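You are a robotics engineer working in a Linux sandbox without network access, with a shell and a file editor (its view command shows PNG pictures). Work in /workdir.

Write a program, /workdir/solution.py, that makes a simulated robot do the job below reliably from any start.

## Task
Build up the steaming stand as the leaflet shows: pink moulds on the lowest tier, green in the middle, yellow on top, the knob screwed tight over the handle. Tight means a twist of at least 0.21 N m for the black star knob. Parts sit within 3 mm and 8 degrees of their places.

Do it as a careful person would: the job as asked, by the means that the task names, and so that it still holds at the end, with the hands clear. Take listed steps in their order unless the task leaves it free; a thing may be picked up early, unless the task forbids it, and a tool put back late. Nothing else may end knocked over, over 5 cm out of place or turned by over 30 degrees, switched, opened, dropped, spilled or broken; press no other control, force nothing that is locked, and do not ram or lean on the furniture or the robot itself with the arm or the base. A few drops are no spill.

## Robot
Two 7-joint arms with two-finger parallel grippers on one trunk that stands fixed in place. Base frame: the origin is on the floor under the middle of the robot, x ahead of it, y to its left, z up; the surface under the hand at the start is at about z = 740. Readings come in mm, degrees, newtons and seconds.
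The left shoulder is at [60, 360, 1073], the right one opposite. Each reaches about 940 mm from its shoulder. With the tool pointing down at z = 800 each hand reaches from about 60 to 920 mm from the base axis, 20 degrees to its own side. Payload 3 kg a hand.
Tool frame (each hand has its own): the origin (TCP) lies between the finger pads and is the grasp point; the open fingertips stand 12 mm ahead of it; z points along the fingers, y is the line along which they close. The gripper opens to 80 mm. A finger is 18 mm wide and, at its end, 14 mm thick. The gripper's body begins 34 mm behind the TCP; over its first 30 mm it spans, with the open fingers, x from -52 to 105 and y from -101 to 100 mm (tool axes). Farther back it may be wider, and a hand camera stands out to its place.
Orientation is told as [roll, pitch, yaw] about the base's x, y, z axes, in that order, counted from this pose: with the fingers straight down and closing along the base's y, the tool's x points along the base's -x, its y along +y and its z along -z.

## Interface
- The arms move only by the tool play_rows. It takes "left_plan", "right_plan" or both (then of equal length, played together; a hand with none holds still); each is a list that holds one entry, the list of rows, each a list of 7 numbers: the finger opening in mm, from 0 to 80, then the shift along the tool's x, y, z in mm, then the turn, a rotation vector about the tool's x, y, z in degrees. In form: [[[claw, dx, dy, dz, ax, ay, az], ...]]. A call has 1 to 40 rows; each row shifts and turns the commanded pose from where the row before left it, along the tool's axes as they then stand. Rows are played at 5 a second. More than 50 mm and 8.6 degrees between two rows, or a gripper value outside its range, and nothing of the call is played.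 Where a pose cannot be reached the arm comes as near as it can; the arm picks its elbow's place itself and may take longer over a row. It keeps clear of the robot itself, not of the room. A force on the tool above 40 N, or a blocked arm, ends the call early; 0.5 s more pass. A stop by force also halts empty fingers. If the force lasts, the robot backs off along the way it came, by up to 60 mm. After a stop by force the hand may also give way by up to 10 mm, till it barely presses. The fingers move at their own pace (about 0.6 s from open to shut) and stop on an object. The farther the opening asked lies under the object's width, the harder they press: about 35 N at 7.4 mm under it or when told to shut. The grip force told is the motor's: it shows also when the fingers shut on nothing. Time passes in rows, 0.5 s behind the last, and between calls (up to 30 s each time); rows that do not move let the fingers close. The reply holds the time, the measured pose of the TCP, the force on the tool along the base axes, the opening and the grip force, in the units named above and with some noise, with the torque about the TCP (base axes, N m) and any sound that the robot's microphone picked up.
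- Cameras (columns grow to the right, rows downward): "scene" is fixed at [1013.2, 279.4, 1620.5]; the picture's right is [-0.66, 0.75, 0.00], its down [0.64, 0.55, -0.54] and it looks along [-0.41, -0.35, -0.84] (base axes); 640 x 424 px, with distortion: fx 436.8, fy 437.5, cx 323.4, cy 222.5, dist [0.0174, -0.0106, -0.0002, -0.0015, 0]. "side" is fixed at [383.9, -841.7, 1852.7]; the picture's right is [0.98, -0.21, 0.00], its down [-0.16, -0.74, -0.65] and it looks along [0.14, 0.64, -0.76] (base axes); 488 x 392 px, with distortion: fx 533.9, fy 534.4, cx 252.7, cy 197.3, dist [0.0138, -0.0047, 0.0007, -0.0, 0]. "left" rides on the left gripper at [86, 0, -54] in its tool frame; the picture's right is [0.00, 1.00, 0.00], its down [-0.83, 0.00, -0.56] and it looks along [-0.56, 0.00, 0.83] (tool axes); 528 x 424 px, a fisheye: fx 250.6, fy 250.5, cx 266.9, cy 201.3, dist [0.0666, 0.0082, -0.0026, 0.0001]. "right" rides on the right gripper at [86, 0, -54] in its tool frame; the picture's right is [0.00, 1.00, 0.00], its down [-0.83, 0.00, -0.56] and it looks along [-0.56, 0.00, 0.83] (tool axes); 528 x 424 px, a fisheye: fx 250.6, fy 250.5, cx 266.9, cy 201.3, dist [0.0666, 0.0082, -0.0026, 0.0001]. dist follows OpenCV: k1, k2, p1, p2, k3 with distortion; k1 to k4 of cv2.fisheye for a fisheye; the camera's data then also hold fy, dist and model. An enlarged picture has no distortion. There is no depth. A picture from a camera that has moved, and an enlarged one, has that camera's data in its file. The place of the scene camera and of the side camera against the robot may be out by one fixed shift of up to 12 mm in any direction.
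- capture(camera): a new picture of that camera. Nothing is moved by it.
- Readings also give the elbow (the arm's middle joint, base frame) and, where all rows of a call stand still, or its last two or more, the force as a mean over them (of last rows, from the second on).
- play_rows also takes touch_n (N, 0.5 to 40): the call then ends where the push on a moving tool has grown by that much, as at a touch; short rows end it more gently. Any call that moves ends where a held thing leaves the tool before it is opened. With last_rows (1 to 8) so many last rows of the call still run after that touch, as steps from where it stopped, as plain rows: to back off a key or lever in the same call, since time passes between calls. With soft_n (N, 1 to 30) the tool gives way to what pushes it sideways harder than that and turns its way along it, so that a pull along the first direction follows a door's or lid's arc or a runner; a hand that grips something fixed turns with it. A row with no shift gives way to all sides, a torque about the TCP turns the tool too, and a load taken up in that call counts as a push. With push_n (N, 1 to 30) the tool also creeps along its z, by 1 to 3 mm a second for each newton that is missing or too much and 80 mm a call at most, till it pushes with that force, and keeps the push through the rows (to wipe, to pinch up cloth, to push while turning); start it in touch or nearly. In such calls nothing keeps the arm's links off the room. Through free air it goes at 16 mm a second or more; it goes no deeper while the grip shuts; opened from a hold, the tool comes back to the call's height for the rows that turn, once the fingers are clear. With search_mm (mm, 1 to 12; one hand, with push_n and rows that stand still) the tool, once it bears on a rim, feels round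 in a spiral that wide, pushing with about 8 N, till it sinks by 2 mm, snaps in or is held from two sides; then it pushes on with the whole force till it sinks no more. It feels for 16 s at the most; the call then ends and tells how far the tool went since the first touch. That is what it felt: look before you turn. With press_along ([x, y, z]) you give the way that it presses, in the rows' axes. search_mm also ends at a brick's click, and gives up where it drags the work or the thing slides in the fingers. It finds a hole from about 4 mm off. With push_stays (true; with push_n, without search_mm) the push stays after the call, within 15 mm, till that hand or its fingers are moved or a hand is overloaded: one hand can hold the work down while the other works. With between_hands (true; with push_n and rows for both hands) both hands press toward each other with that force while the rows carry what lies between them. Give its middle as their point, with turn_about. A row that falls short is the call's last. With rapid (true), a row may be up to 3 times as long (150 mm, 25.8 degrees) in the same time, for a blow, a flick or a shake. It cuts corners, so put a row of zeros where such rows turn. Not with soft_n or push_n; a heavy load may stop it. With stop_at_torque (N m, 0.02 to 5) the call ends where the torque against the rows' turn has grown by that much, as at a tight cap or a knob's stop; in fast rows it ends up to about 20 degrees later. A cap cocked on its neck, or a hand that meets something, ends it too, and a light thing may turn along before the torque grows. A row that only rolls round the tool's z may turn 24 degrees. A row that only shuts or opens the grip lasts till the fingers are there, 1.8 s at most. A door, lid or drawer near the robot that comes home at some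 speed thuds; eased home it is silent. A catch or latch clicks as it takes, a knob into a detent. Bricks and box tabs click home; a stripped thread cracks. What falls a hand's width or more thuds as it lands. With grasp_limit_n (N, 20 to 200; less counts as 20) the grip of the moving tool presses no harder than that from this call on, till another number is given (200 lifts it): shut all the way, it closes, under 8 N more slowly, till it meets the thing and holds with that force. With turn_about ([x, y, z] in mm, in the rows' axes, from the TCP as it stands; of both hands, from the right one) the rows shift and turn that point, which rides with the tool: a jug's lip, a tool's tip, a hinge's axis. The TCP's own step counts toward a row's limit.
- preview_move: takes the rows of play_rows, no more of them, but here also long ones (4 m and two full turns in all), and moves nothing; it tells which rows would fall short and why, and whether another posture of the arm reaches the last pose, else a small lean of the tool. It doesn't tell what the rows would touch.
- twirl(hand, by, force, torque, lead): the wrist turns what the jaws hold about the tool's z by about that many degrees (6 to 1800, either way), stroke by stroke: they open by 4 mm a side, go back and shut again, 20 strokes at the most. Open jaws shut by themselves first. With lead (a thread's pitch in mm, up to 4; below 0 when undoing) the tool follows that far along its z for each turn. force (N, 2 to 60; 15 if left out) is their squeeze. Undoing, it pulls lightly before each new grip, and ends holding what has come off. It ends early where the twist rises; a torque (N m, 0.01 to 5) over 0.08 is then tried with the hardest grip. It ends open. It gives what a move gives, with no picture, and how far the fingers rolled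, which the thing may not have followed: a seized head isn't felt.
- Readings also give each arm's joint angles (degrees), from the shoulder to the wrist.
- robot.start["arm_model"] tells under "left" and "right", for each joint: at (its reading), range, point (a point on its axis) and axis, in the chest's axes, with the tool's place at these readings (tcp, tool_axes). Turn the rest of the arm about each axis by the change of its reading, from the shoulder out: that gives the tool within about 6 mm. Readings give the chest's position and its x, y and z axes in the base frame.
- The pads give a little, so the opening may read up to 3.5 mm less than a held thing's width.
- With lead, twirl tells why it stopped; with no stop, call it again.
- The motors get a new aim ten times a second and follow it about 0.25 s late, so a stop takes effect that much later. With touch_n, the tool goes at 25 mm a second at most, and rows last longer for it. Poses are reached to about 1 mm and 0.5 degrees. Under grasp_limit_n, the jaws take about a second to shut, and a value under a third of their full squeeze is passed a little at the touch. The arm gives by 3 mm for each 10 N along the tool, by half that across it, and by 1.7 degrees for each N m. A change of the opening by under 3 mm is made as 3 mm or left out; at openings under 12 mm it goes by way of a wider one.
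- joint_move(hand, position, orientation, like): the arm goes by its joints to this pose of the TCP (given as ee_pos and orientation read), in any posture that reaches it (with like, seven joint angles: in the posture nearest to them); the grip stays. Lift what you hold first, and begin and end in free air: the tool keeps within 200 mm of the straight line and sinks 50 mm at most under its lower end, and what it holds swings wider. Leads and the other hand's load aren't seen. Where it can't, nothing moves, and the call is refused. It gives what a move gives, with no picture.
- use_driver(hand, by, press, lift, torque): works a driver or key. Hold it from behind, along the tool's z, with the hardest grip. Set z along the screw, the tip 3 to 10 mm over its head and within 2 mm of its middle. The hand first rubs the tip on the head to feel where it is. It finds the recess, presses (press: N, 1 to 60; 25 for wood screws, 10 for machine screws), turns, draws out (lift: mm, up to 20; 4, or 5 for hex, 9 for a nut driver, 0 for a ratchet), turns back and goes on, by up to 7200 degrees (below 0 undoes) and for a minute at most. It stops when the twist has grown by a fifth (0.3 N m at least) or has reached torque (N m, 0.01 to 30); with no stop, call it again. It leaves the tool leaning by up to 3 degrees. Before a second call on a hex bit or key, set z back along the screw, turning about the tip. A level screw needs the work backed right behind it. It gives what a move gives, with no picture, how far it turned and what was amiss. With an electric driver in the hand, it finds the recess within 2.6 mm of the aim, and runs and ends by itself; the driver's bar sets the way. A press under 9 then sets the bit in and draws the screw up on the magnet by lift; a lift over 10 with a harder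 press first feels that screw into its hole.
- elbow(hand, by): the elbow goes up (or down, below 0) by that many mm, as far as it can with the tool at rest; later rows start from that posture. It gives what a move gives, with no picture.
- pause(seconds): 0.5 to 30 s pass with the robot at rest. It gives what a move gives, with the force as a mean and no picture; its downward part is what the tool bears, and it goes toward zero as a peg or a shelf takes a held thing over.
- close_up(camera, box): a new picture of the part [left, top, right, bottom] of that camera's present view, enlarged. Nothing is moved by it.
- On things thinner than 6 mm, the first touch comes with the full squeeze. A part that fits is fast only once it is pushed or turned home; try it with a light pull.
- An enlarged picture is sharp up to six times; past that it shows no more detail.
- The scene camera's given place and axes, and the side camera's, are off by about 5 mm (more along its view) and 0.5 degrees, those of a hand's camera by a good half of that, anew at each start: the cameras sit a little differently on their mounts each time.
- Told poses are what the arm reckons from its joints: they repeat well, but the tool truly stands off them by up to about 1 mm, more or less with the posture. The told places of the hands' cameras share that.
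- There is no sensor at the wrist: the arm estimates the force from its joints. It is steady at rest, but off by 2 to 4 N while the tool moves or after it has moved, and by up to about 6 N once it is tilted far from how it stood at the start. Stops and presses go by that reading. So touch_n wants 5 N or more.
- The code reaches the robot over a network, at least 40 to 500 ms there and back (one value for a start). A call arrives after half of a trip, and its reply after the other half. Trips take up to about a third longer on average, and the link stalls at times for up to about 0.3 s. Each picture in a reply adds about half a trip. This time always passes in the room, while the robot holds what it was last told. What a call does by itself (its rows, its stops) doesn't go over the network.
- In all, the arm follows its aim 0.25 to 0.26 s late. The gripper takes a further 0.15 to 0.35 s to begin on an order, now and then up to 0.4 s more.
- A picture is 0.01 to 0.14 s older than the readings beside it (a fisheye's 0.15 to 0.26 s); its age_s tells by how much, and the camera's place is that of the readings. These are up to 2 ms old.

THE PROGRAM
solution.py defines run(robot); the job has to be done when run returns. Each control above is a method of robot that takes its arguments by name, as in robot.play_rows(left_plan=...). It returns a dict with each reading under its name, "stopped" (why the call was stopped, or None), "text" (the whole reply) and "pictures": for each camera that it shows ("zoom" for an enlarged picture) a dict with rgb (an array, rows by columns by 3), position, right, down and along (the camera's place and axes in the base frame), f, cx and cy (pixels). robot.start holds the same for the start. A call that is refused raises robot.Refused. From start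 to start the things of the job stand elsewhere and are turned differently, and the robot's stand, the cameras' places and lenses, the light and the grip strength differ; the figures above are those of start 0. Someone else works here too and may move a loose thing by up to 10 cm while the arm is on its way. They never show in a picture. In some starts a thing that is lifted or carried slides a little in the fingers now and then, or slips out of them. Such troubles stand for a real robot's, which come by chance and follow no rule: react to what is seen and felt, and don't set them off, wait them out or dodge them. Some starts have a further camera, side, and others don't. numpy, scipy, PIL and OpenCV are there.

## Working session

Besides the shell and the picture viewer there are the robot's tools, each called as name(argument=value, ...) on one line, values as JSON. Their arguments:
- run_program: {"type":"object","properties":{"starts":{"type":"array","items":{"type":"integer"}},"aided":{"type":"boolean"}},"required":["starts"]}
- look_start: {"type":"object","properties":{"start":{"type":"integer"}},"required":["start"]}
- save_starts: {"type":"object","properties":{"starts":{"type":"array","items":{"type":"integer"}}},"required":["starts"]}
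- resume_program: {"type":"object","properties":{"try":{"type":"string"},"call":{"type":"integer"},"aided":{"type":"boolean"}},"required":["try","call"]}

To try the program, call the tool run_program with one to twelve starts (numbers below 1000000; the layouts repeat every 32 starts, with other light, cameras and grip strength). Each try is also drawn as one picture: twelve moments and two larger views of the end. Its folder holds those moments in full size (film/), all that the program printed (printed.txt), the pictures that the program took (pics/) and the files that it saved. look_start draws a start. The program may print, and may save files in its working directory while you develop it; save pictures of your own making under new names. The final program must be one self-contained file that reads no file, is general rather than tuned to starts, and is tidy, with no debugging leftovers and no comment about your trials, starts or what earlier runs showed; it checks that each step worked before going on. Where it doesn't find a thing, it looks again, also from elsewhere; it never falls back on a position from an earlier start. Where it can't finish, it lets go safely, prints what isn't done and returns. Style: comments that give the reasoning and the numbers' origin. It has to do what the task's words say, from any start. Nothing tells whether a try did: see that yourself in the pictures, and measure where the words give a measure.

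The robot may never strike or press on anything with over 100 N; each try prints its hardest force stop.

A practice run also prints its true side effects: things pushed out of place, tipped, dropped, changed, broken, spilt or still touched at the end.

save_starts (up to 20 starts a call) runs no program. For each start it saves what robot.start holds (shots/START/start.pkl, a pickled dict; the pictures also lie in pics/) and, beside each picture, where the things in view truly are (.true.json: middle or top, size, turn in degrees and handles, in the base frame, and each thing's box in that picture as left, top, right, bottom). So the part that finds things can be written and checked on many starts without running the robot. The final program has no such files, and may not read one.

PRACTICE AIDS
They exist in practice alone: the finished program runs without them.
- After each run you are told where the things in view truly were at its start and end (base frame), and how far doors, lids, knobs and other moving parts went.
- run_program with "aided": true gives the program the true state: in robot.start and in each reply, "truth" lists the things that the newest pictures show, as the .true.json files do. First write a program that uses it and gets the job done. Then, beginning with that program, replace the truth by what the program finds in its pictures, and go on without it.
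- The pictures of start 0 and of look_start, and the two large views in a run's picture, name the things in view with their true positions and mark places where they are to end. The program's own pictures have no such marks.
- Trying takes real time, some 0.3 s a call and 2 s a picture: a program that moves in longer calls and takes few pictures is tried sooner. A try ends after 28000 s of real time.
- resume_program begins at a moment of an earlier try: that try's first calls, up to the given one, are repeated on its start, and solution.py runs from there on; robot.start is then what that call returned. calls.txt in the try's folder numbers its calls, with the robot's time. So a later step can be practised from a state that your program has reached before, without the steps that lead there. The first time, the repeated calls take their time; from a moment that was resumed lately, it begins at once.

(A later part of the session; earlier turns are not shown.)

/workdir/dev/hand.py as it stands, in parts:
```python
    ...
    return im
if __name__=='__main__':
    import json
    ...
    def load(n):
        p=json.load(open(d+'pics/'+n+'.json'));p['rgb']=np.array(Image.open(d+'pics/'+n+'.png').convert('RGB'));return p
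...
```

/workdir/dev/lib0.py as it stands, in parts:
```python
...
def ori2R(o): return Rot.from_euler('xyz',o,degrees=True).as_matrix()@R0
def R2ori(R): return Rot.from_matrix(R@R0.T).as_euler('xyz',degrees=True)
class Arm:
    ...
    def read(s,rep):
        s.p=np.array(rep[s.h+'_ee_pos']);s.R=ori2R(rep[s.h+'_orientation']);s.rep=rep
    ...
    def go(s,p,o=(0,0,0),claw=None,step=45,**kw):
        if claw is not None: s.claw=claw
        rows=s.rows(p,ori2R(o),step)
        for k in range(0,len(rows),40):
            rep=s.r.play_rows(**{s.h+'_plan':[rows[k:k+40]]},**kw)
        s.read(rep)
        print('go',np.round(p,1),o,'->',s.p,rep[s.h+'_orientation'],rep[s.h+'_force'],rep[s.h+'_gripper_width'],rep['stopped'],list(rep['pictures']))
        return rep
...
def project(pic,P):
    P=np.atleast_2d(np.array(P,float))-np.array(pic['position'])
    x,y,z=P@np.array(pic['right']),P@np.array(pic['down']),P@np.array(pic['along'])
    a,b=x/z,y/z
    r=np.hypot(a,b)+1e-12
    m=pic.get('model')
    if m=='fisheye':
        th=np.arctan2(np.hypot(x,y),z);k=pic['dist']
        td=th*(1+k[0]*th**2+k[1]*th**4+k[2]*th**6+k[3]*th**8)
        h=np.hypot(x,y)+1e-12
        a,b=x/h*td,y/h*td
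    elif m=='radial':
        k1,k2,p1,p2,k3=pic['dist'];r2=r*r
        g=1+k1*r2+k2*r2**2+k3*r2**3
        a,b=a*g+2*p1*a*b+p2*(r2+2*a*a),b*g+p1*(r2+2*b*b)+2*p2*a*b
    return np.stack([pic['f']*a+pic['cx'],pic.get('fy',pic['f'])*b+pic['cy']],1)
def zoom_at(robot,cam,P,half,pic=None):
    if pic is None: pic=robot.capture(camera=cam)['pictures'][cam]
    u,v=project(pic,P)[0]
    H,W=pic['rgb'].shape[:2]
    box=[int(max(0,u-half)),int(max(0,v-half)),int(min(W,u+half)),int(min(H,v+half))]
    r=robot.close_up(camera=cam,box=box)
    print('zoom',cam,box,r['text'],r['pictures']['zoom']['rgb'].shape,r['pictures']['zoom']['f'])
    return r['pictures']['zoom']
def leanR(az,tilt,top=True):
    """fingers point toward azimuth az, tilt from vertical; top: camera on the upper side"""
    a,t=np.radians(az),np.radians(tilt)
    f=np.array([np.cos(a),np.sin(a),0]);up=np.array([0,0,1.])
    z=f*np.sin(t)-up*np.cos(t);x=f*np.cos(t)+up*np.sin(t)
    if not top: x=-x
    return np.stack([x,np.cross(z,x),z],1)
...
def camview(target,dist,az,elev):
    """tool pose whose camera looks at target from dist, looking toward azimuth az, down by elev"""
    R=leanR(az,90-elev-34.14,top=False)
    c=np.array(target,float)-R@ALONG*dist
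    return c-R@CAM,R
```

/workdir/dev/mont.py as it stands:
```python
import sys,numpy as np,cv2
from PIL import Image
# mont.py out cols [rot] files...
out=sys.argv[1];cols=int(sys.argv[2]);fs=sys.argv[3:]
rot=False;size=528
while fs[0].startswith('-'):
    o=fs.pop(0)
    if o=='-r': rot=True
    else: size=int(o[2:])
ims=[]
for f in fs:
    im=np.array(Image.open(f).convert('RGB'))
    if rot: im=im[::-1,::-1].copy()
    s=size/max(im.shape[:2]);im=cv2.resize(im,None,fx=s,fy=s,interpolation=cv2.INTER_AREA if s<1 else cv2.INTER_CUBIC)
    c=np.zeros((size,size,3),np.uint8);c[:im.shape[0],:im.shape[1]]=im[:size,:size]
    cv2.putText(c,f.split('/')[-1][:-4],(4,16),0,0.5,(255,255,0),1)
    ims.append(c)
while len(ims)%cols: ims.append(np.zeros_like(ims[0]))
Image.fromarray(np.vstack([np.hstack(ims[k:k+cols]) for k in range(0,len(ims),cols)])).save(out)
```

View /workdir/view/a.png

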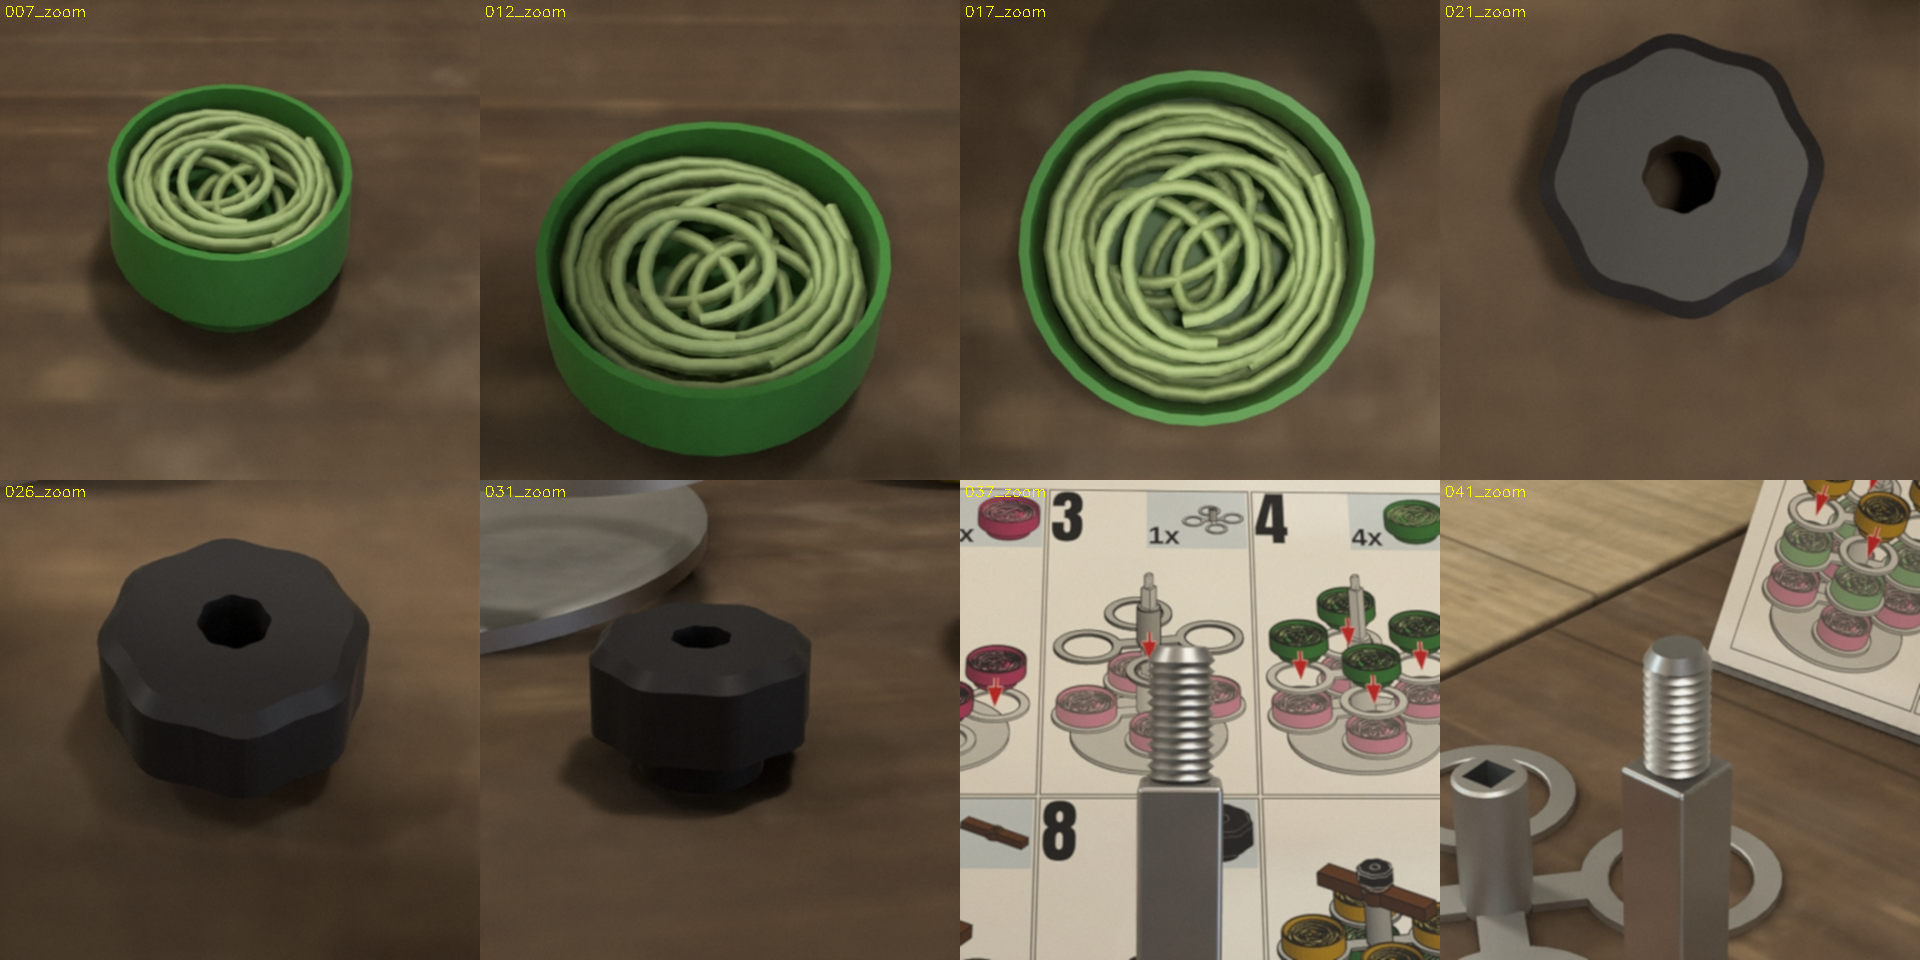

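View /workdir/view/b.png

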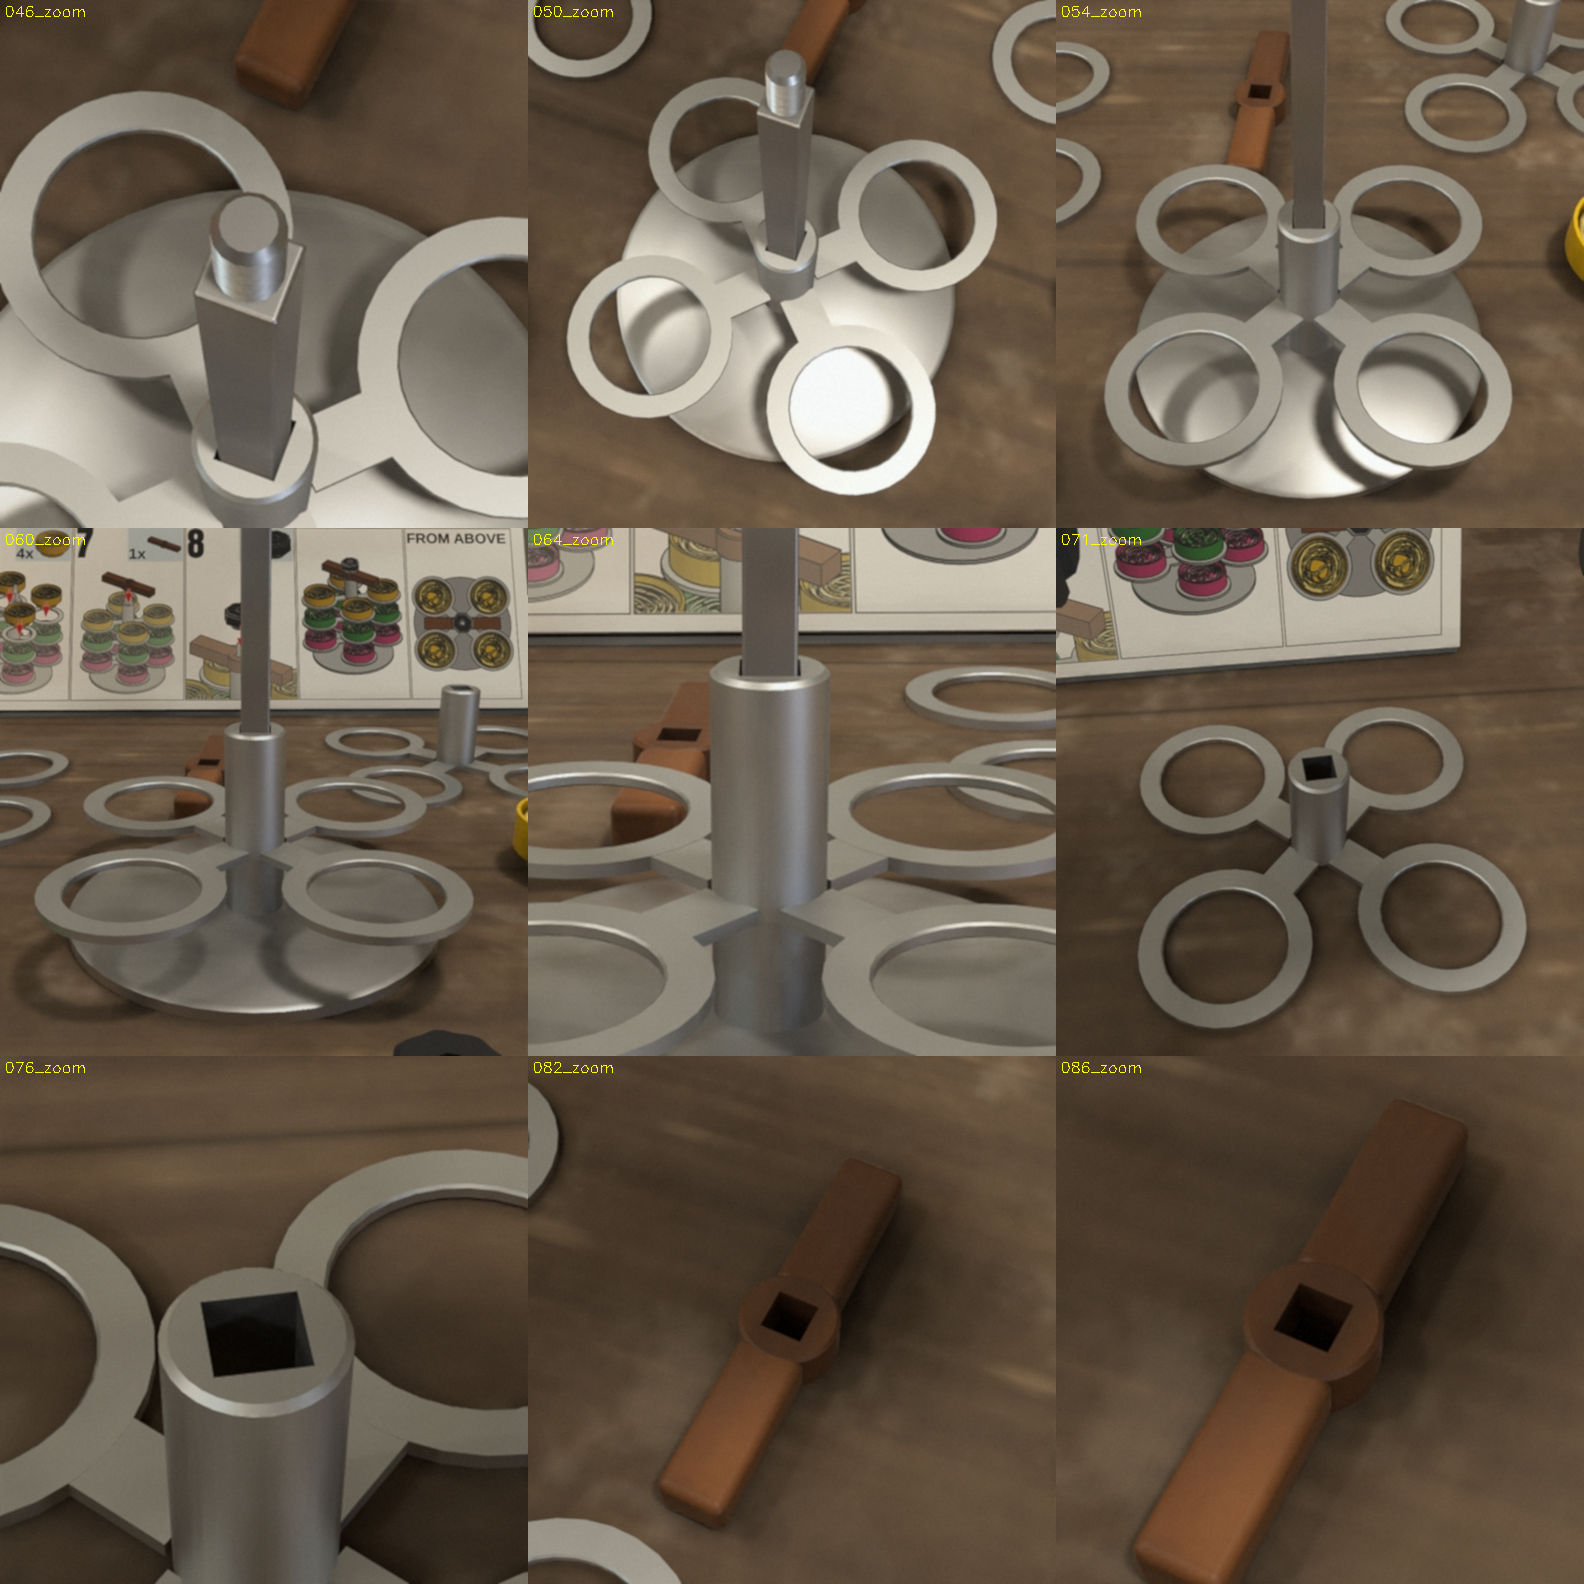

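```bash
cd /workdir; cat > dev/meas.py <<'E'
import sys,pickle,numpy as np,cv2
sys.path.insert(0,'dev')
from lib0 import *
from PIL import Image
from scipy.optimize import least_squares
log=pickle.load(open('runs/007_start4/log.pkl','rb'))
def ortho(pic,O,U,V,us,vs,s,g=5):
    u=np.arange(us[0],us[1],1/s);v=np.arange(vs[0],vs[1],1/s)
    uu,vv=np.meshgrid(u,v)
    P=np.array(O)+uu[...,None]*np.array(U)+vv[...,None]*np.array(V)
    q=project(pic,P.reshape(-1,3)).reshape(*uu.shape,2).astype(np.float32)
    im=cv2.remap(pic['rgb'],q[...,0],q[...,1],cv2.INTER_CUBIC)
    im=(255*(im/255.)**0.7).astype(np.uint8)
    ov=im.copy()
    for a in range(int(np.ceil(us[0]/g))*g,us[1],g):
        x=int((a-us[0])*s);cv2.line(ov,(x,0),(x,im.shape[0]),(0,255,255),1);cv2.putText(im,str(a),(x+2,12),0,0.4,(255,255,0),1)
    for a in range(int(np.ceil(vs[0]/g))*g,vs[1],g):
        y=int((a-vs[0])*s);cv2.line(ov,(0,y),(im.shape[1],y),(0,255,255),1);cv2.putText(im,str(a),(2,y-2),0,0.4,(255,255,0),1)
    return cv2.addWeighted(im,0.75,ov,0.25,0)
def grad(pic):
    im=np.log(cv2.GaussianBlur(pic['rgb'].astype(np.float32),(0,0),1.0)+12)
    return im
def fit(pics,model,p0,ws=(8,5,3,2,2)):
    p=np.array(p0,float)
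    ims=[grad(q) for q in pics]
    for w in ws:
        obs=[]
        for k,(pic,im) in enumerate(zip(pics,ims)):
            P,T=model(p,k);q=project(pic,P);t=project(pic,P+T*0.1)-q;n=np.stack([t[:,1],-t[:,0]],1);n/=np.linalg.norm(n,axis=1)[:,None]
            s=np.arange(-w-1,w+1.01,0.25)
            S=(q[:,None]+n[:,None]*s[None,:,None]).astype(np.float32)
            pr=cv2.remap(im,S[...,0],S[...,1],cv2.INTER_CUBIC)
            g=np.linalg.norm(pr[:,8:]-pr[:,:-8],axis=2);ss=s[4:-4]
            j=g.argmax(1);ok=(j>0)&(j<len(ss)-1)&(g.max(1)>0.04)
            obs.append((q+n*ss[j][:,None],n,ok))
        def res(p): return np.concatenate([(((project(pic,model(p,k)[0])-o)*n).sum(1))[ok] for k,(pic,(o,n,ok)) in enumerate(zip(pics,obs))]+[(p-np.array(p0))*0.01])
        r=least_squares(res,p,loss='cauchy',f_scale=max(0.5,w/4));p=r.x
    print('fit',np.round(p,2),'med',np.median(abs(r.fun)).round(2),len(r.fun))
    return p
def circ(c,r,n=60):
    a=np.linspace(0,2*np.pi,n,endpoint=False);e=np.stack([np.cos(a),np.sin(a),0*a],1)
    return np.array(c)+r*e,np.stack([-e[:,1],e[:,0],0*a],1),e
def sil(c,r,zt,zb,cam,inner,n=60):
    P,T,e=circ([c[0],c[1],zt],r,n)
    face=((cam-P)*e).sum(1)*(-1 if inner else 1)>0
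    P[face,2]=zb
    return P,T
def draw(pic,P,s=2):
    im=cv2.resize(pic['rgb'],None,fx=s,fy=s,interpolation=cv2.INTER_CUBIC)
    im=(255*(im/255.)**0.7).astype(np.uint8)
    for u,v in project(pic,P): cv2.circle(im,(int(((u+.5)*s-.5)*8),int(((v+.5)*s-.5)*8)),8,(255,0,0),-1,cv2.LINE_AA,3)
    return im
if __name__=='__main__':
    for i,(n,r,z) in enumerate(log): print(i,n,z['position'],z['f'])
    out=[]
    for i,c0,y0,z0 in ((9,(708,-78),0,772),(10,(708,-78),0,772),(13,(892,-195),4,743)):
        pic=log[i][2]
        def model(p,k):
            Ps=[];Ts=[]
            for j in range(4):
                a=np.radians(p[3]+45+90*j);c=p[:2]+(71-p[5])*2**.5*np.array([np.cos(a),np.sin(a)])
                for r,inner in ((p[4],1),(p[5],0)):
                    P,T=sil(c,r,p[2],p[2]-3,pic['position'],inner);Ps.append(P);Ts.append(T)
            return np.vstack(Ps),np.vstack(Ts)
        p=fit([pic],model,[*c0,z0,y0,22,31],(12,12,8,8,5,3,2,2))
        out.append(draw(pic,model(p,0)[0],1))
    Image.fromarray(np.hstack(out)).save('view/a.png')
E
python3 dev/meas.py; python3 - <<'E'
import pickle,numpy as np,cv2
from PIL import Image
ims=[]
for i in range(32):
    d=pickle.load(open(f'/workdir/shots/{i}/start.pkl','rb'))
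    im=cv2.resize(d['pictures']['right']['rgb'][:330],None,fx=0.6,fy=0.6,interpolation=cv2.INTER_AREA)
    cv2.putText(im,str(i),(5,20),0,0.6,(255,255,0),2);ims.append(im)
    p=d['pictures']['right'];print(i,p['f'],p['cx'],p['cy'],p['dist'],p['rgb'].shape, d['pictures']['left']['f']) if i<6 else 0
ims+= [ims[0]*0]*4
Image.fromarray(np.vstack([np.hstack(ims[k:k+6]) for k in range(0,36,6)])).save('/workdir/view/b.png')
E
```

```text
0 mould [ 298.1 -245.1  909.3] 1005.7
1 mould [ 357.9 -249.   897. ] 1255.1
2 mould [ 460.1 -248.3  935.5] 1253.6
3 knob [ 580.3 -127.9  919.7] 1631.6
4 knob [ 476.4 -128.1  880.5] 1629.2
5 knob [406.9 -96.5 834.9] 1629.2
6 stud [536.6 -79.9 939.7] 1629.2
7 stud [ 594.2 -174.5 1010. ] 1629.2
8 stud [ 661.   -98.  1087.3] 1629.2
9 stand [ 632.8 -106.6 1079.6] 839.0
10 stand [ 512.6  -80.6 1019.7] 838.3
11 stand [424.1 -79.4 892. ] 839.6
12 hub [424.  -79.5 892.1] 1631.6
13 tier [ 732.  -181.1  961.8] 683.7
14 tierhub [ 779.5 -185.2  914.5] 1566.2
15 handle [ 709.3 -103.9 1010.1] 1183.1
16 handlehub [ 709.7 -104.1 1009.7] 1629.2
fit [ 7.0800e+02 -7.7740e+01  7.6882e+02  1.6000e-01  2.2920e+01  3.0970e+01] med 0.48 424
fit [ 7.1044e+02 -7.7920e+01  7.6626e+02  2.3000e-01  2.3350e+01  3.0680e+01] med 0.51 429
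fit [ 893.48 -194.9   737.98    3.99   23.11   30.82] med 0.5 444
0 250.6 266.9 201.3 [ 0.0666  0.0082 -0.0026  0.0001] (424, 528, 3) 250.6
1 250.6 266.9 201.3 [ 0.0666  0.0082 -0.0026  0.0001] (424, 528, 3) 250.6
2 250.6 266.9 201.3 [ 0.0666  0.0082 -0.0026  0.0001] (424, 528, 3) 250.6
3 250.6 266.9 201.3 [ 0.0666  0.0082 -0.0026  0.0001] (424, 528, 3) 250.6
4 250.6 266.9 201.3 [ 0.0666  0.0082 -0.0026  0.0001] (424, 528, 3) 250.6
5 250.6 266.9 201.3 [ 0.0666  0.0082 -0.0026  0.0001] (424, 528, 3) 250.6
```

View /workdir/view/a.png

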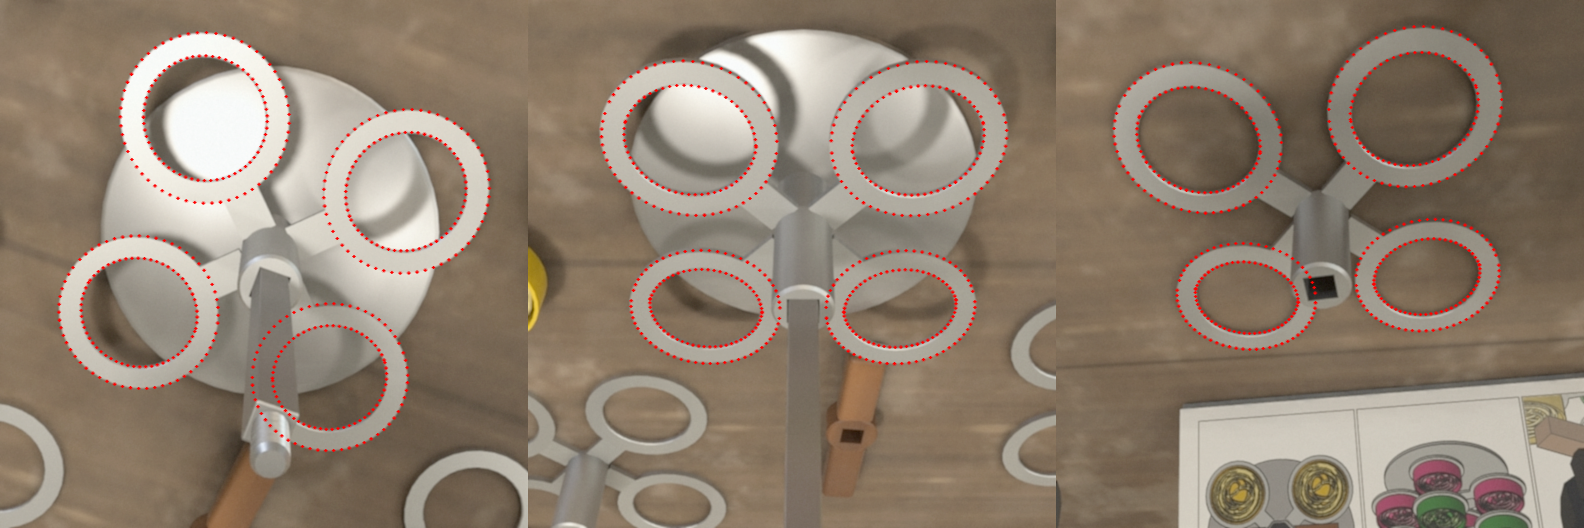

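View /workdir/view/b.png

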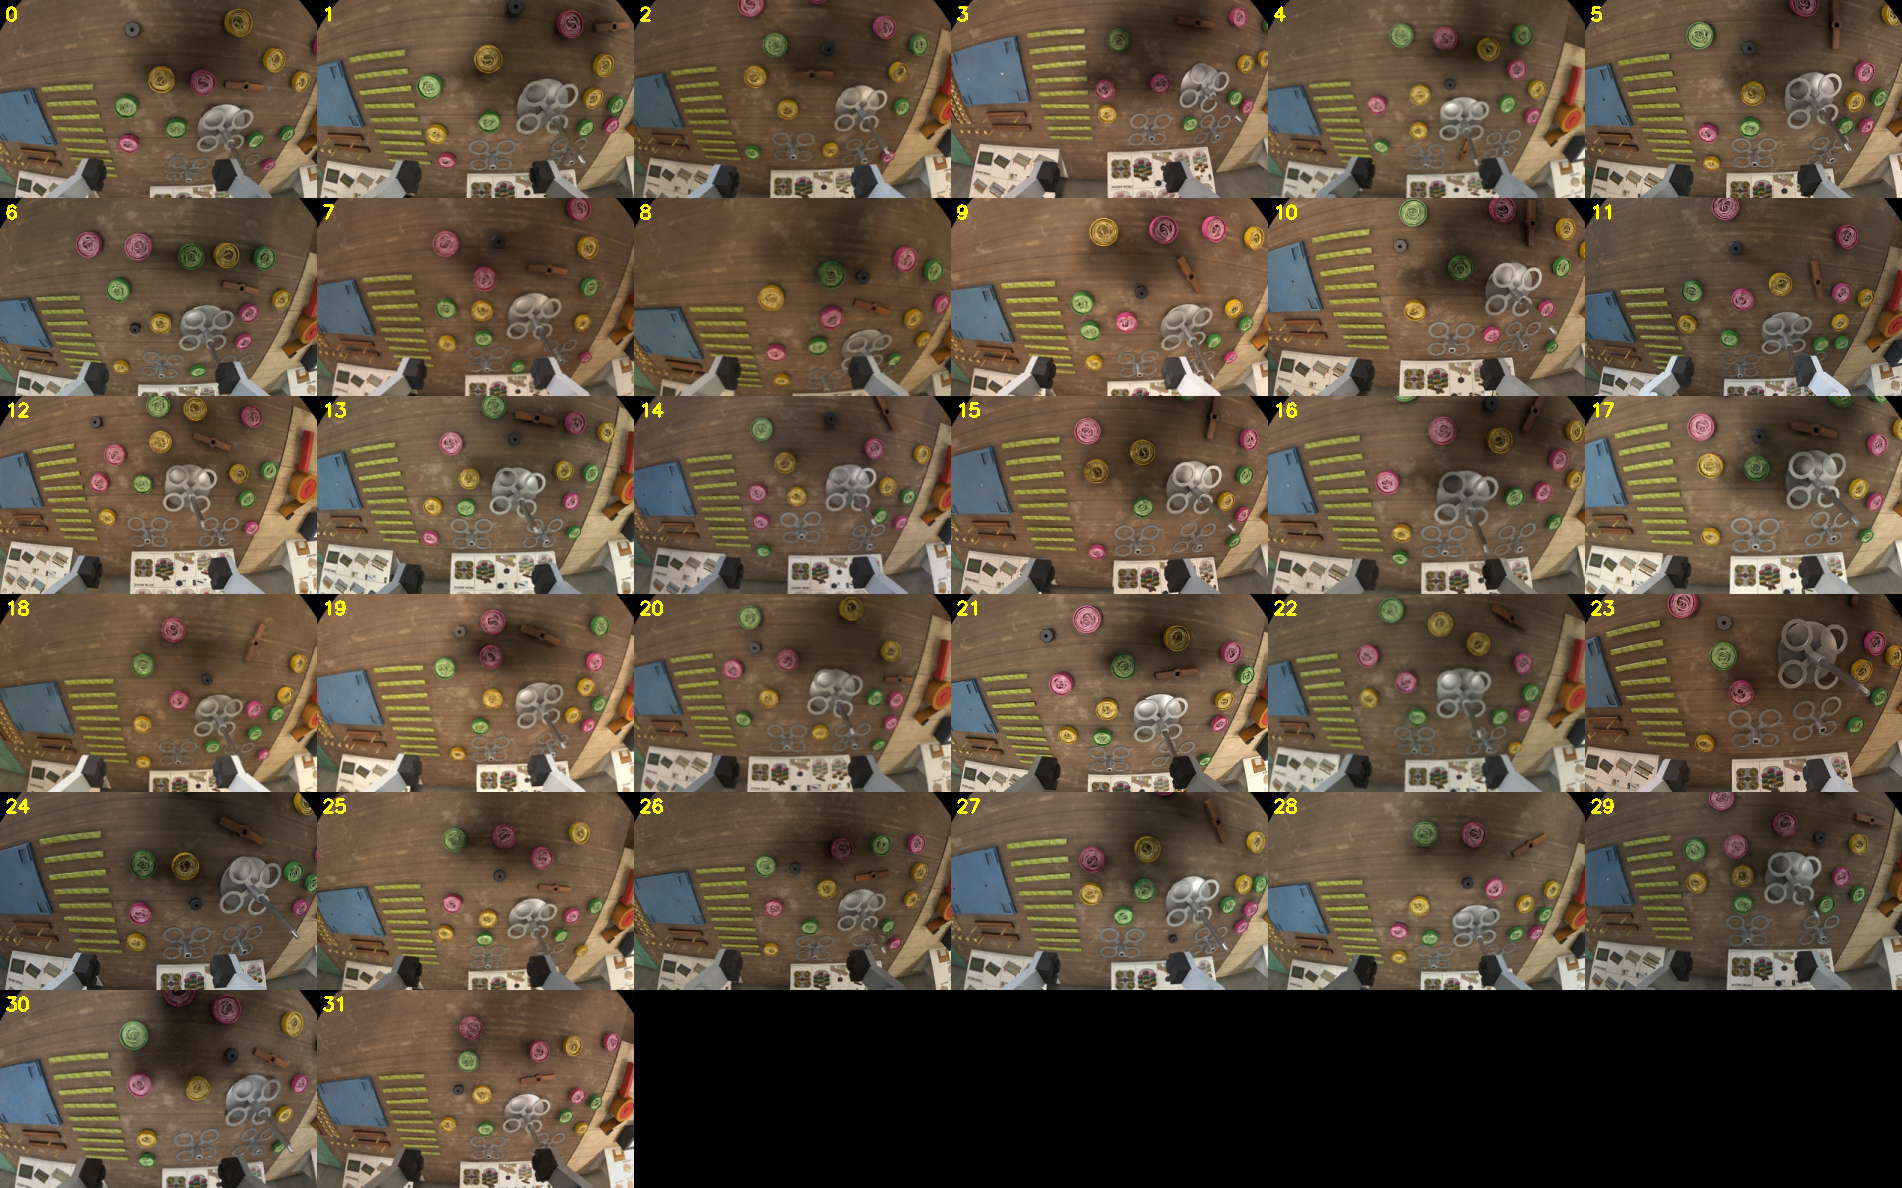

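```bash
cd /workdir; cat dev/lib0.py > solution.py; cat >> solution.py <<'E'
def run(robot):
    L=Arm(robot,'left');A=Arm(robot,'right')
    L.go([400,520,1050])
    log=[];moves=[]
    S=np.array([657,35,740.])
    def go(p,R,**kw):
        r0=A.rep;r=A.go(p,R2ori(R),**kw);moves.append(({k:v for k,v in r0.items() if k not in('pictures','text')},np.array(p),R,{k:v for k,v in r.items() if k not in('pictures','text')}));print(r['right_joint angles']);return r
    def still(n=2,**kw):
        r=robot.play_rows(right_plan=[[[A.claw,0,0,0,0,0,0]]*n],**kw);A.read(r);return r
    def shot(name,T,size):
        r=still()
        pic=robot.capture(camera='right')['pictures']['right']
        z=zoom_at(robot,'right',T,max(40,250*size/2/np.linalg.norm(T-pic['position'])),pic)
        log.append((name,r,z,pic))
    c=S+[0,0,40]
    for yaw,tilt in ((0,0),(70,0),(140,0),(205,0),(200,-35),(160,-30),(80,0),(-60,0),(0,15),(0,-20)):
        R=ori2R([0,0,yaw])@Rot.from_euler('y',-tilt,degrees=True).as_matrix()
        go(S+[-20,-20,250],R)
        shot('stand',c,190)
    # side views of the post, from a safe distance
    go([480,-60,1050],leanR(0,30,False))
    for T,size in ((S+[0,0,180],50),(S+[0,0,50],90)):
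        p,R=camview(T,200 if size==50 else 260,20,10 if size==50 else 24);go(p,R);shot('side',T,size)
    go([480,-60,1050],leanR(0,30,False))
    # a mould lifted and viewed by the other hand
    m=[t for t in robot.start['truth'] if 'mould' in t['name']]
    m=min(m,key=lambda t:np.hypot(t['centre'][0]-450,t['centre'][1]+100));print(m)
    x,y,_=m['centre']
    go([x,y,1000],ori2R([0,0,0]));go([x,y,800],ori2R([0,0,0]));go([x,y,763],ori2R([0,0,0]),step=10)
    A.claw=0;print(still(1)['text'])
    go([x,y,900],ori2R([0,0,0]))
    go([480,-50,1000],ori2R([0,0,0]))
    print(still(5)['text'])
    T=A.p+[0,0,-12]
    shot('held',T,80)
    p,R=camview(T,230,-75,0)
    L.go(p+[0,60,0],R2ori(R));L.go(p,R2ori(R));r=still()
    pic=robot.capture(camera='left')['pictures']['left']
    z=zoom_at(robot,'left',T,50,pic);log.append(('mouldside',r,z,pic))
    L.go([400,520,1050])
    go([x,y,900],ori2R([0,0,0]));go([x,y,763.5],ori2R([0,0,0]),step=20);A.claw=80;still(1)
    go([x,y,1000],ori2R([0,0,0]))
    pickle.dump((log,moves,robot.start['arm_model']),open('log.pkl','wb'))
E
```

```text
(no output)
```

run_program(starts=[2], aided=true)

```text
start 2: the program ran to its end; ended at 77 s after 71 calls; force stops 0; side effects: none; picture: runs/008_start2/film.png
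truly, at the start (base frame, mm): steaming stand base middle [657.0, 35.0, 837.0], turned 178.0 degrees; pink nest mould middle [428.0, 59.0, 753.0], turned 153.0 degrees; pink nest mould middle [367.0, -106.0, 753.0], turned 64.0 degrees; pink nest mould middle [873.0, 226.0, 753.0], turned -83.0 degrees; pink nest mould middle [392.0, -247.0, 753.0], turned 16.0 degrees; steaming tier middle [851.0, 100.0, 763.0], turned -90.0 degrees; green nest mould middle [645.0, 185.0, 753.0], turned -83.0 degrees; green nest mould middle [487.0, -197.0, 753.0], turned 2.0 degrees; green nest mould middle [833.0, -302.0, 753.0], turned -77.0 degrees; green nest mould middle [452.0, 177.0, 753.0], turned 68.0 degrees; steaming tier middle [822.0, -157.0, 763.0], turned -91.0 degrees; yellow nest mould middle [535.0, 130.0, 753.0], turned -75.0 degrees; yellow nest mould middle [658.0, -171.0, 753.0], turned 101.0 degrees; yellow nest mould middle [562.0, -251.0, 753.0], turned 96.0 degrees; yellow nest mould middle [819.0, -28.0, 753.0], turned -156.0 degrees; wooden lifting handle middle [562.0, -110.0, 747.0], turned -87.0 degrees
truly, at the end (base frame, mm): steaming stand base middle [657.0, 35.0, 837.0], turned 178.0 degrees; pink nest mould middle [428.0, 59.0, 753.0], turned 153.0 degrees; pink nest mould middle [367.0, -106.0, 753.0], turned 64.0 degrees; pink nest mould middle [873.0, 226.0, 753.0], turned -83.0 degrees; pink nest mould middle [392.0, -247.0, 753.0], turned 16.0 degrees; steaming tier middle [851.0, 100.0, 763.0], turned -90.0 degrees; green nest mould middle [645.0, 185.0, 753.0], turned -83.0 degrees; green nest mould middle [487.0, -197.0, 753.0], turned 2.0 degrees; green nest mould middle [833.0, -302.0, 753.0], turned -77.0 degrees; green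 nest mould middle [452.0, 177.0, 753.0], turned 68.0 degrees; steaming tier middle [822.0, -157.0, 763.0], turned -91.0 degrees; yellow nest mould middle [535.0, 130.0, 753.0], turned -75.0 degrees; yellow nest mould middle [658.0, -171.0, 753.0], turned 101.0 degrees; yellow nest mould middle [562.0, -251.0, 753.0], turned 96.0 degrees; yellow nest mould middle [819.0, -28.0, 753.0], turned -156.0 degrees; wooden lifting handle middle [562.0, -110.0, 747.0], turned -87.0 degrees
7, -0.14]
right_gripper_width: 52.8
right_grip_force: 27.9
right_joint angles: [33.4, 19.8, 3.7, 153.5, -10.5, 6.8, 47.7]
right_elbow: [210.9, -254.1, 1342.2]
right joints allow a turn about the tool's z of: [130.0, -300.0]
chest position: [0.0, 0.1, 1072.8]
chest axes: [[1.0, 0.0, 0.0], [0.0, 1.0, 0.0], [0.0, 0.0, 1.0]]
go [ 367. -106.  900.] [0. 0. 0.] -> [ 366.6 -105.5  899.7] [0.0, -0.1, 0.2] [0.8, 1.5, 0.4] 52.8 None []
[28.2, -6.8, 12.0, 156.3, 2.7, 30.3, 37.6]
go [ 480  -50 1000] [0. 0. 0.] -> [480.9 -50.1 999.5] [-0.2, 0.1, -0.2] [1.2, -0.6, 0.4] 52.8 None []
[25.8, 0.9, 10.6, 128.7, -0.3, 50.6, 36.8]
clock: 60.3
left_ee_pos: [399.9, 519.9, 1049.8]
left_orientation: [0.0, 0.1, -0.1]
left_force: [-0.9, -1.9, -0.3]
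left_mean force: [-0.87, -1.86, -0.35]
left_moment: [0.29, -0.23, 0.0]
left_gripper_width: 79.9
left_grip_force: 0.1
left_joint angles: [-9.2, -30.2, -15.3, 150.8, -9.0, 58.9, -17.9]
left_elbow: [-31.9, 366.8, 1386.1]
right_ee_pos: [480.5, -50.2, 999.1]
right_orientation: [-0.1, 0.0, -0.2]
right_force: [1.5, -0.5, 0.0]
right_mean force: [1.52, -0.59, 0.08]
right_moment: [-0.02, 0.04, -0.21]
right_gripper_width: 52.8
right_grip_force: 27.9
right_joint angles: [25.8, 0.8, 10.6, 128.9, -0.3, 50.4, 36.8]
right_elbow: [130.0, -308.9, 1388.1]
right joints allow a turn about the tool's z of: [80.0, -240.0]
chest position: [0.0, 0.1, 1072.8]
chest axes: [[1.0, 0.0, 0.0], [0.0, 1.0, 0.0], [0.0, 0.0, 1.0]]
zoom right [174, 188, 359, 373] 2.39 times; it has an f, cx and cy of its own (528, 528, 3) 599.0
go [ 445.   142.2 1028. ] [ 6.36110936e-15 -5.58600000e+01 -7.50000000e+01] -> [ 446.3  142.2 1026.9] [0.0, -55.7, -74.9] [0.6, 0.6, 0.6] 79.9 None []
go [ 445.    82.2 1028. ] [ 6.36110936e-15 -5.58600000e+01 -7.50000000e+01] -> [ 445.    82.4 1027.9] [-0.2, -55.7, -74.5] [-0.8, 0.6, 0.5] 79.9 None []
zoom left [216, 151, 316, 251] 5.16 times; it has an f, cx and cy of its own (528, 528, 3) 1293.7
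go [ 400  520 1050] (0, 0, 0) -> [ 401.8  520.7 1049.1] [-0.1, -0.1, -0.2] [-1.1, -0.7, -0.3] 79.9 None []
go [ 367. -106.  900.] [0. 0. 0.] -> [ 366.9 -105.9  900. ] [-0.1, 0.0, -0.3] [1.4, -2.2, 0.6] 52.8 None []
[27.5, -6.9, 12.7, 156.3, 2.8, 30.5, 37.9]
go [ 367.  -106.   763.5] [0. 0. 0.] -> [ 366.7 -105.6  763.9] [-0.1, 0.1, 0.2] [2.0, -0.1, 0.2] 52.8 None []
[33.7, 19.8, 3.7, 153.4, -10.1, 7.1, 46.9]
go [ 367. -106. 1000.] [0. 0. 0.] -> [ 366.7 -107.5 1000.3] [0.2, -0.1, 0.1] [1.5, -1.1, -0.2] 79.7 None []
[29.0, -21.0, 10.6, 151.8, 5.2, 48.8, 35.4]
```

```bash
cd /workdir; grep -E '^(go|\[)' runs/008_start2/printed.txt | cut -c1-150 | head -34; python3 dev/mont.py view/a.png 5 -s384 $(ls runs/008_start2/pics/*zoom.png)
```

```text
go [ 400  520 1050] (0, 0, 0) -> [ 399.8  520.2 1049.6] [-0.2, 0.0, -0.2] [0.1, -1.8, 0.0] 79.9 None []
go [637.  15. 990.] [0. 0. 0.] -> [636.8  15.1 990.4] [-0.1, 0.0, 0.0] [-0.2, -1.3, -0.8] 79.9 None []
[25.8, 29.1, 8.9, 90.0, -5.0, 61.5, 35.9]
go [637.  15. 990.] [ 0.  0. 70.] -> [637.3  15.  989.9] [0.1, 0.0, 69.9] [0.9, -0.9, 0.1] 79.9 None []
[16.9, 30.2, 19.7, 89.8, -11.0, 61.9, -30.6]
go [637.  15. 990.] [  0.   0. 140.] -> [637.3  14.6 990.1] [0.1, 0.0, 140.1] [-0.8, -1.7, -0.8] 79.9 None []
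[8.2, 32.4, 30.8, 89.5, -18.0, 63.1, -96.8]
go [637.  15. 990.] [   0.    0. -155.] -> [636.1  15.2 990. ] [0.2, 0.0, -154.5] [2.1, -0.9, -0.7] 79.9 None []
[0.4, 35.6, 41.3, 89.4, -25.4, 64.7, -158.0]
go [637.  15. 990.] [   0.   35. -160.] -> [636.1  14.8 990.3] [-0.3, 35.2, -160.1] [1.1, -0.4, 0.6] 79.9 None []
[5.3, 22.0, 26.6, 114.6, -54.7, 16.6, -123.8]
go [637.  15. 990.] [  0.  30. 160.] -> [636.6  15.2 989.9] [0.0, 30.1, 159.8] [2.8, -0.6, -1.6] 79.9 None []
[17.9, 24.2, 21.6, 103.9, -49.1, 46.7, -90.6]
go [637.  15. 990.] [ 0.  0. 80.] -> [636.8  14.7 989.3] [0.0, 0.0, 79.9] [0.6, -1.1, -0.6] 79.9 None []
[16.2, 30.3, 20.6, 90.1, -11.6, 61.7, -40.2]
go [637.  15. 990.] [  0.   0. -60.] -> [637.   14.8 989.4] [-0.1, 0.2, -60.2] [0.7, -1.5, -1.3] 79.9 None []
[33.9, 28.8, -1.2, 90.2, 0.8, 61.1, 92.7]
go [637.  15. 990.] [  0. -15.   0.] -> [637.5  14.8 991.3] [-0.1, -15.1, 0.2] [0.5, -0.5, -3.0] 79.9 None []
[30.6, 23.0, 4.2, 102.8, -15.0, 42.6, 44.1]
go [637.  15. 990.] [ 0. 20.  0.] -> [636.9  14.6 988.8] [0.0, 20.1, 0.0] [-0.8, -1.0, -1.6] 79.9 None []
[23.5, 42.7, 10.3, 65.9, 3.6, 89.0, 31.6]
go [ 480  -60 1050] [  0. -30.   0.] -> [ 479.5  -59.6 1050.2] [-0.3, -30.1, 0.4] [1.3, -1.0, 0.5] 79.9 None []
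[26.1, -12.3, 11.3, 142.9, -33.7, 28.9, 64.3]
go [564.6   1.4 978.8] [ 3.18055468e-15 -4.58600000e+01  2.00000000e+01] -> [5.656e+02 6.000e-01 9.782e+02] [0.2, -45.5, 19.6] [1.4, -0.5, -0.7] 79.9 
[20.4, 13.0, 10.0, 123.6, -100.7, 9.1, 106.7]
go [529.2 -11.5 895.3] [  0.   -31.86  20.  ] -> [529.1 -11.5 895.7] [-0.1, -32.4, 19.8] [2.0, -0.8, -0.7] 79.9 None []
[19.7, 18.6, 10.9, 128.6, -83.7, 8.5, 90.4]
go [ 480  -60 1050] [  0. -30.   0.] -> [ 481.   -59.1 1050. ] [-0.2, -30.0, 0.0] [1.5, -1.2, 1.0] 79.9 None []
[19.0, -12.4, 18.3, 142.8, -30.9, 28.2, 62.5]
go [ 367. -106. 1000.] [0. 0. 0.] -> [ 367.8 -105.7 1000.2] [0.5, 0.0, 0.2] [0.7, 0.4, -1.0] 79.9 None []
[31.9, -20.6, 7.7, 151.7, 4.1, 48.5, 36.1]
go [ 367. -106.  800.] [0. 0. 0.] -> [ 366.1 -108.   799.8] [-0.3, 0.0, 0.2] [2.0, -0.6, -0.5] 79.9 None []
[30.8, 12.2, 6.9, 155.5, -7.8, 12.7, 45.1]
go [ 367. -106.  763.] [0. 0. 0.] -> [ 366.6 -106.8  763.1] [-0.4, 0.1, -0.3] [0.4, -0.6, 1.7] 79.9 None []
```

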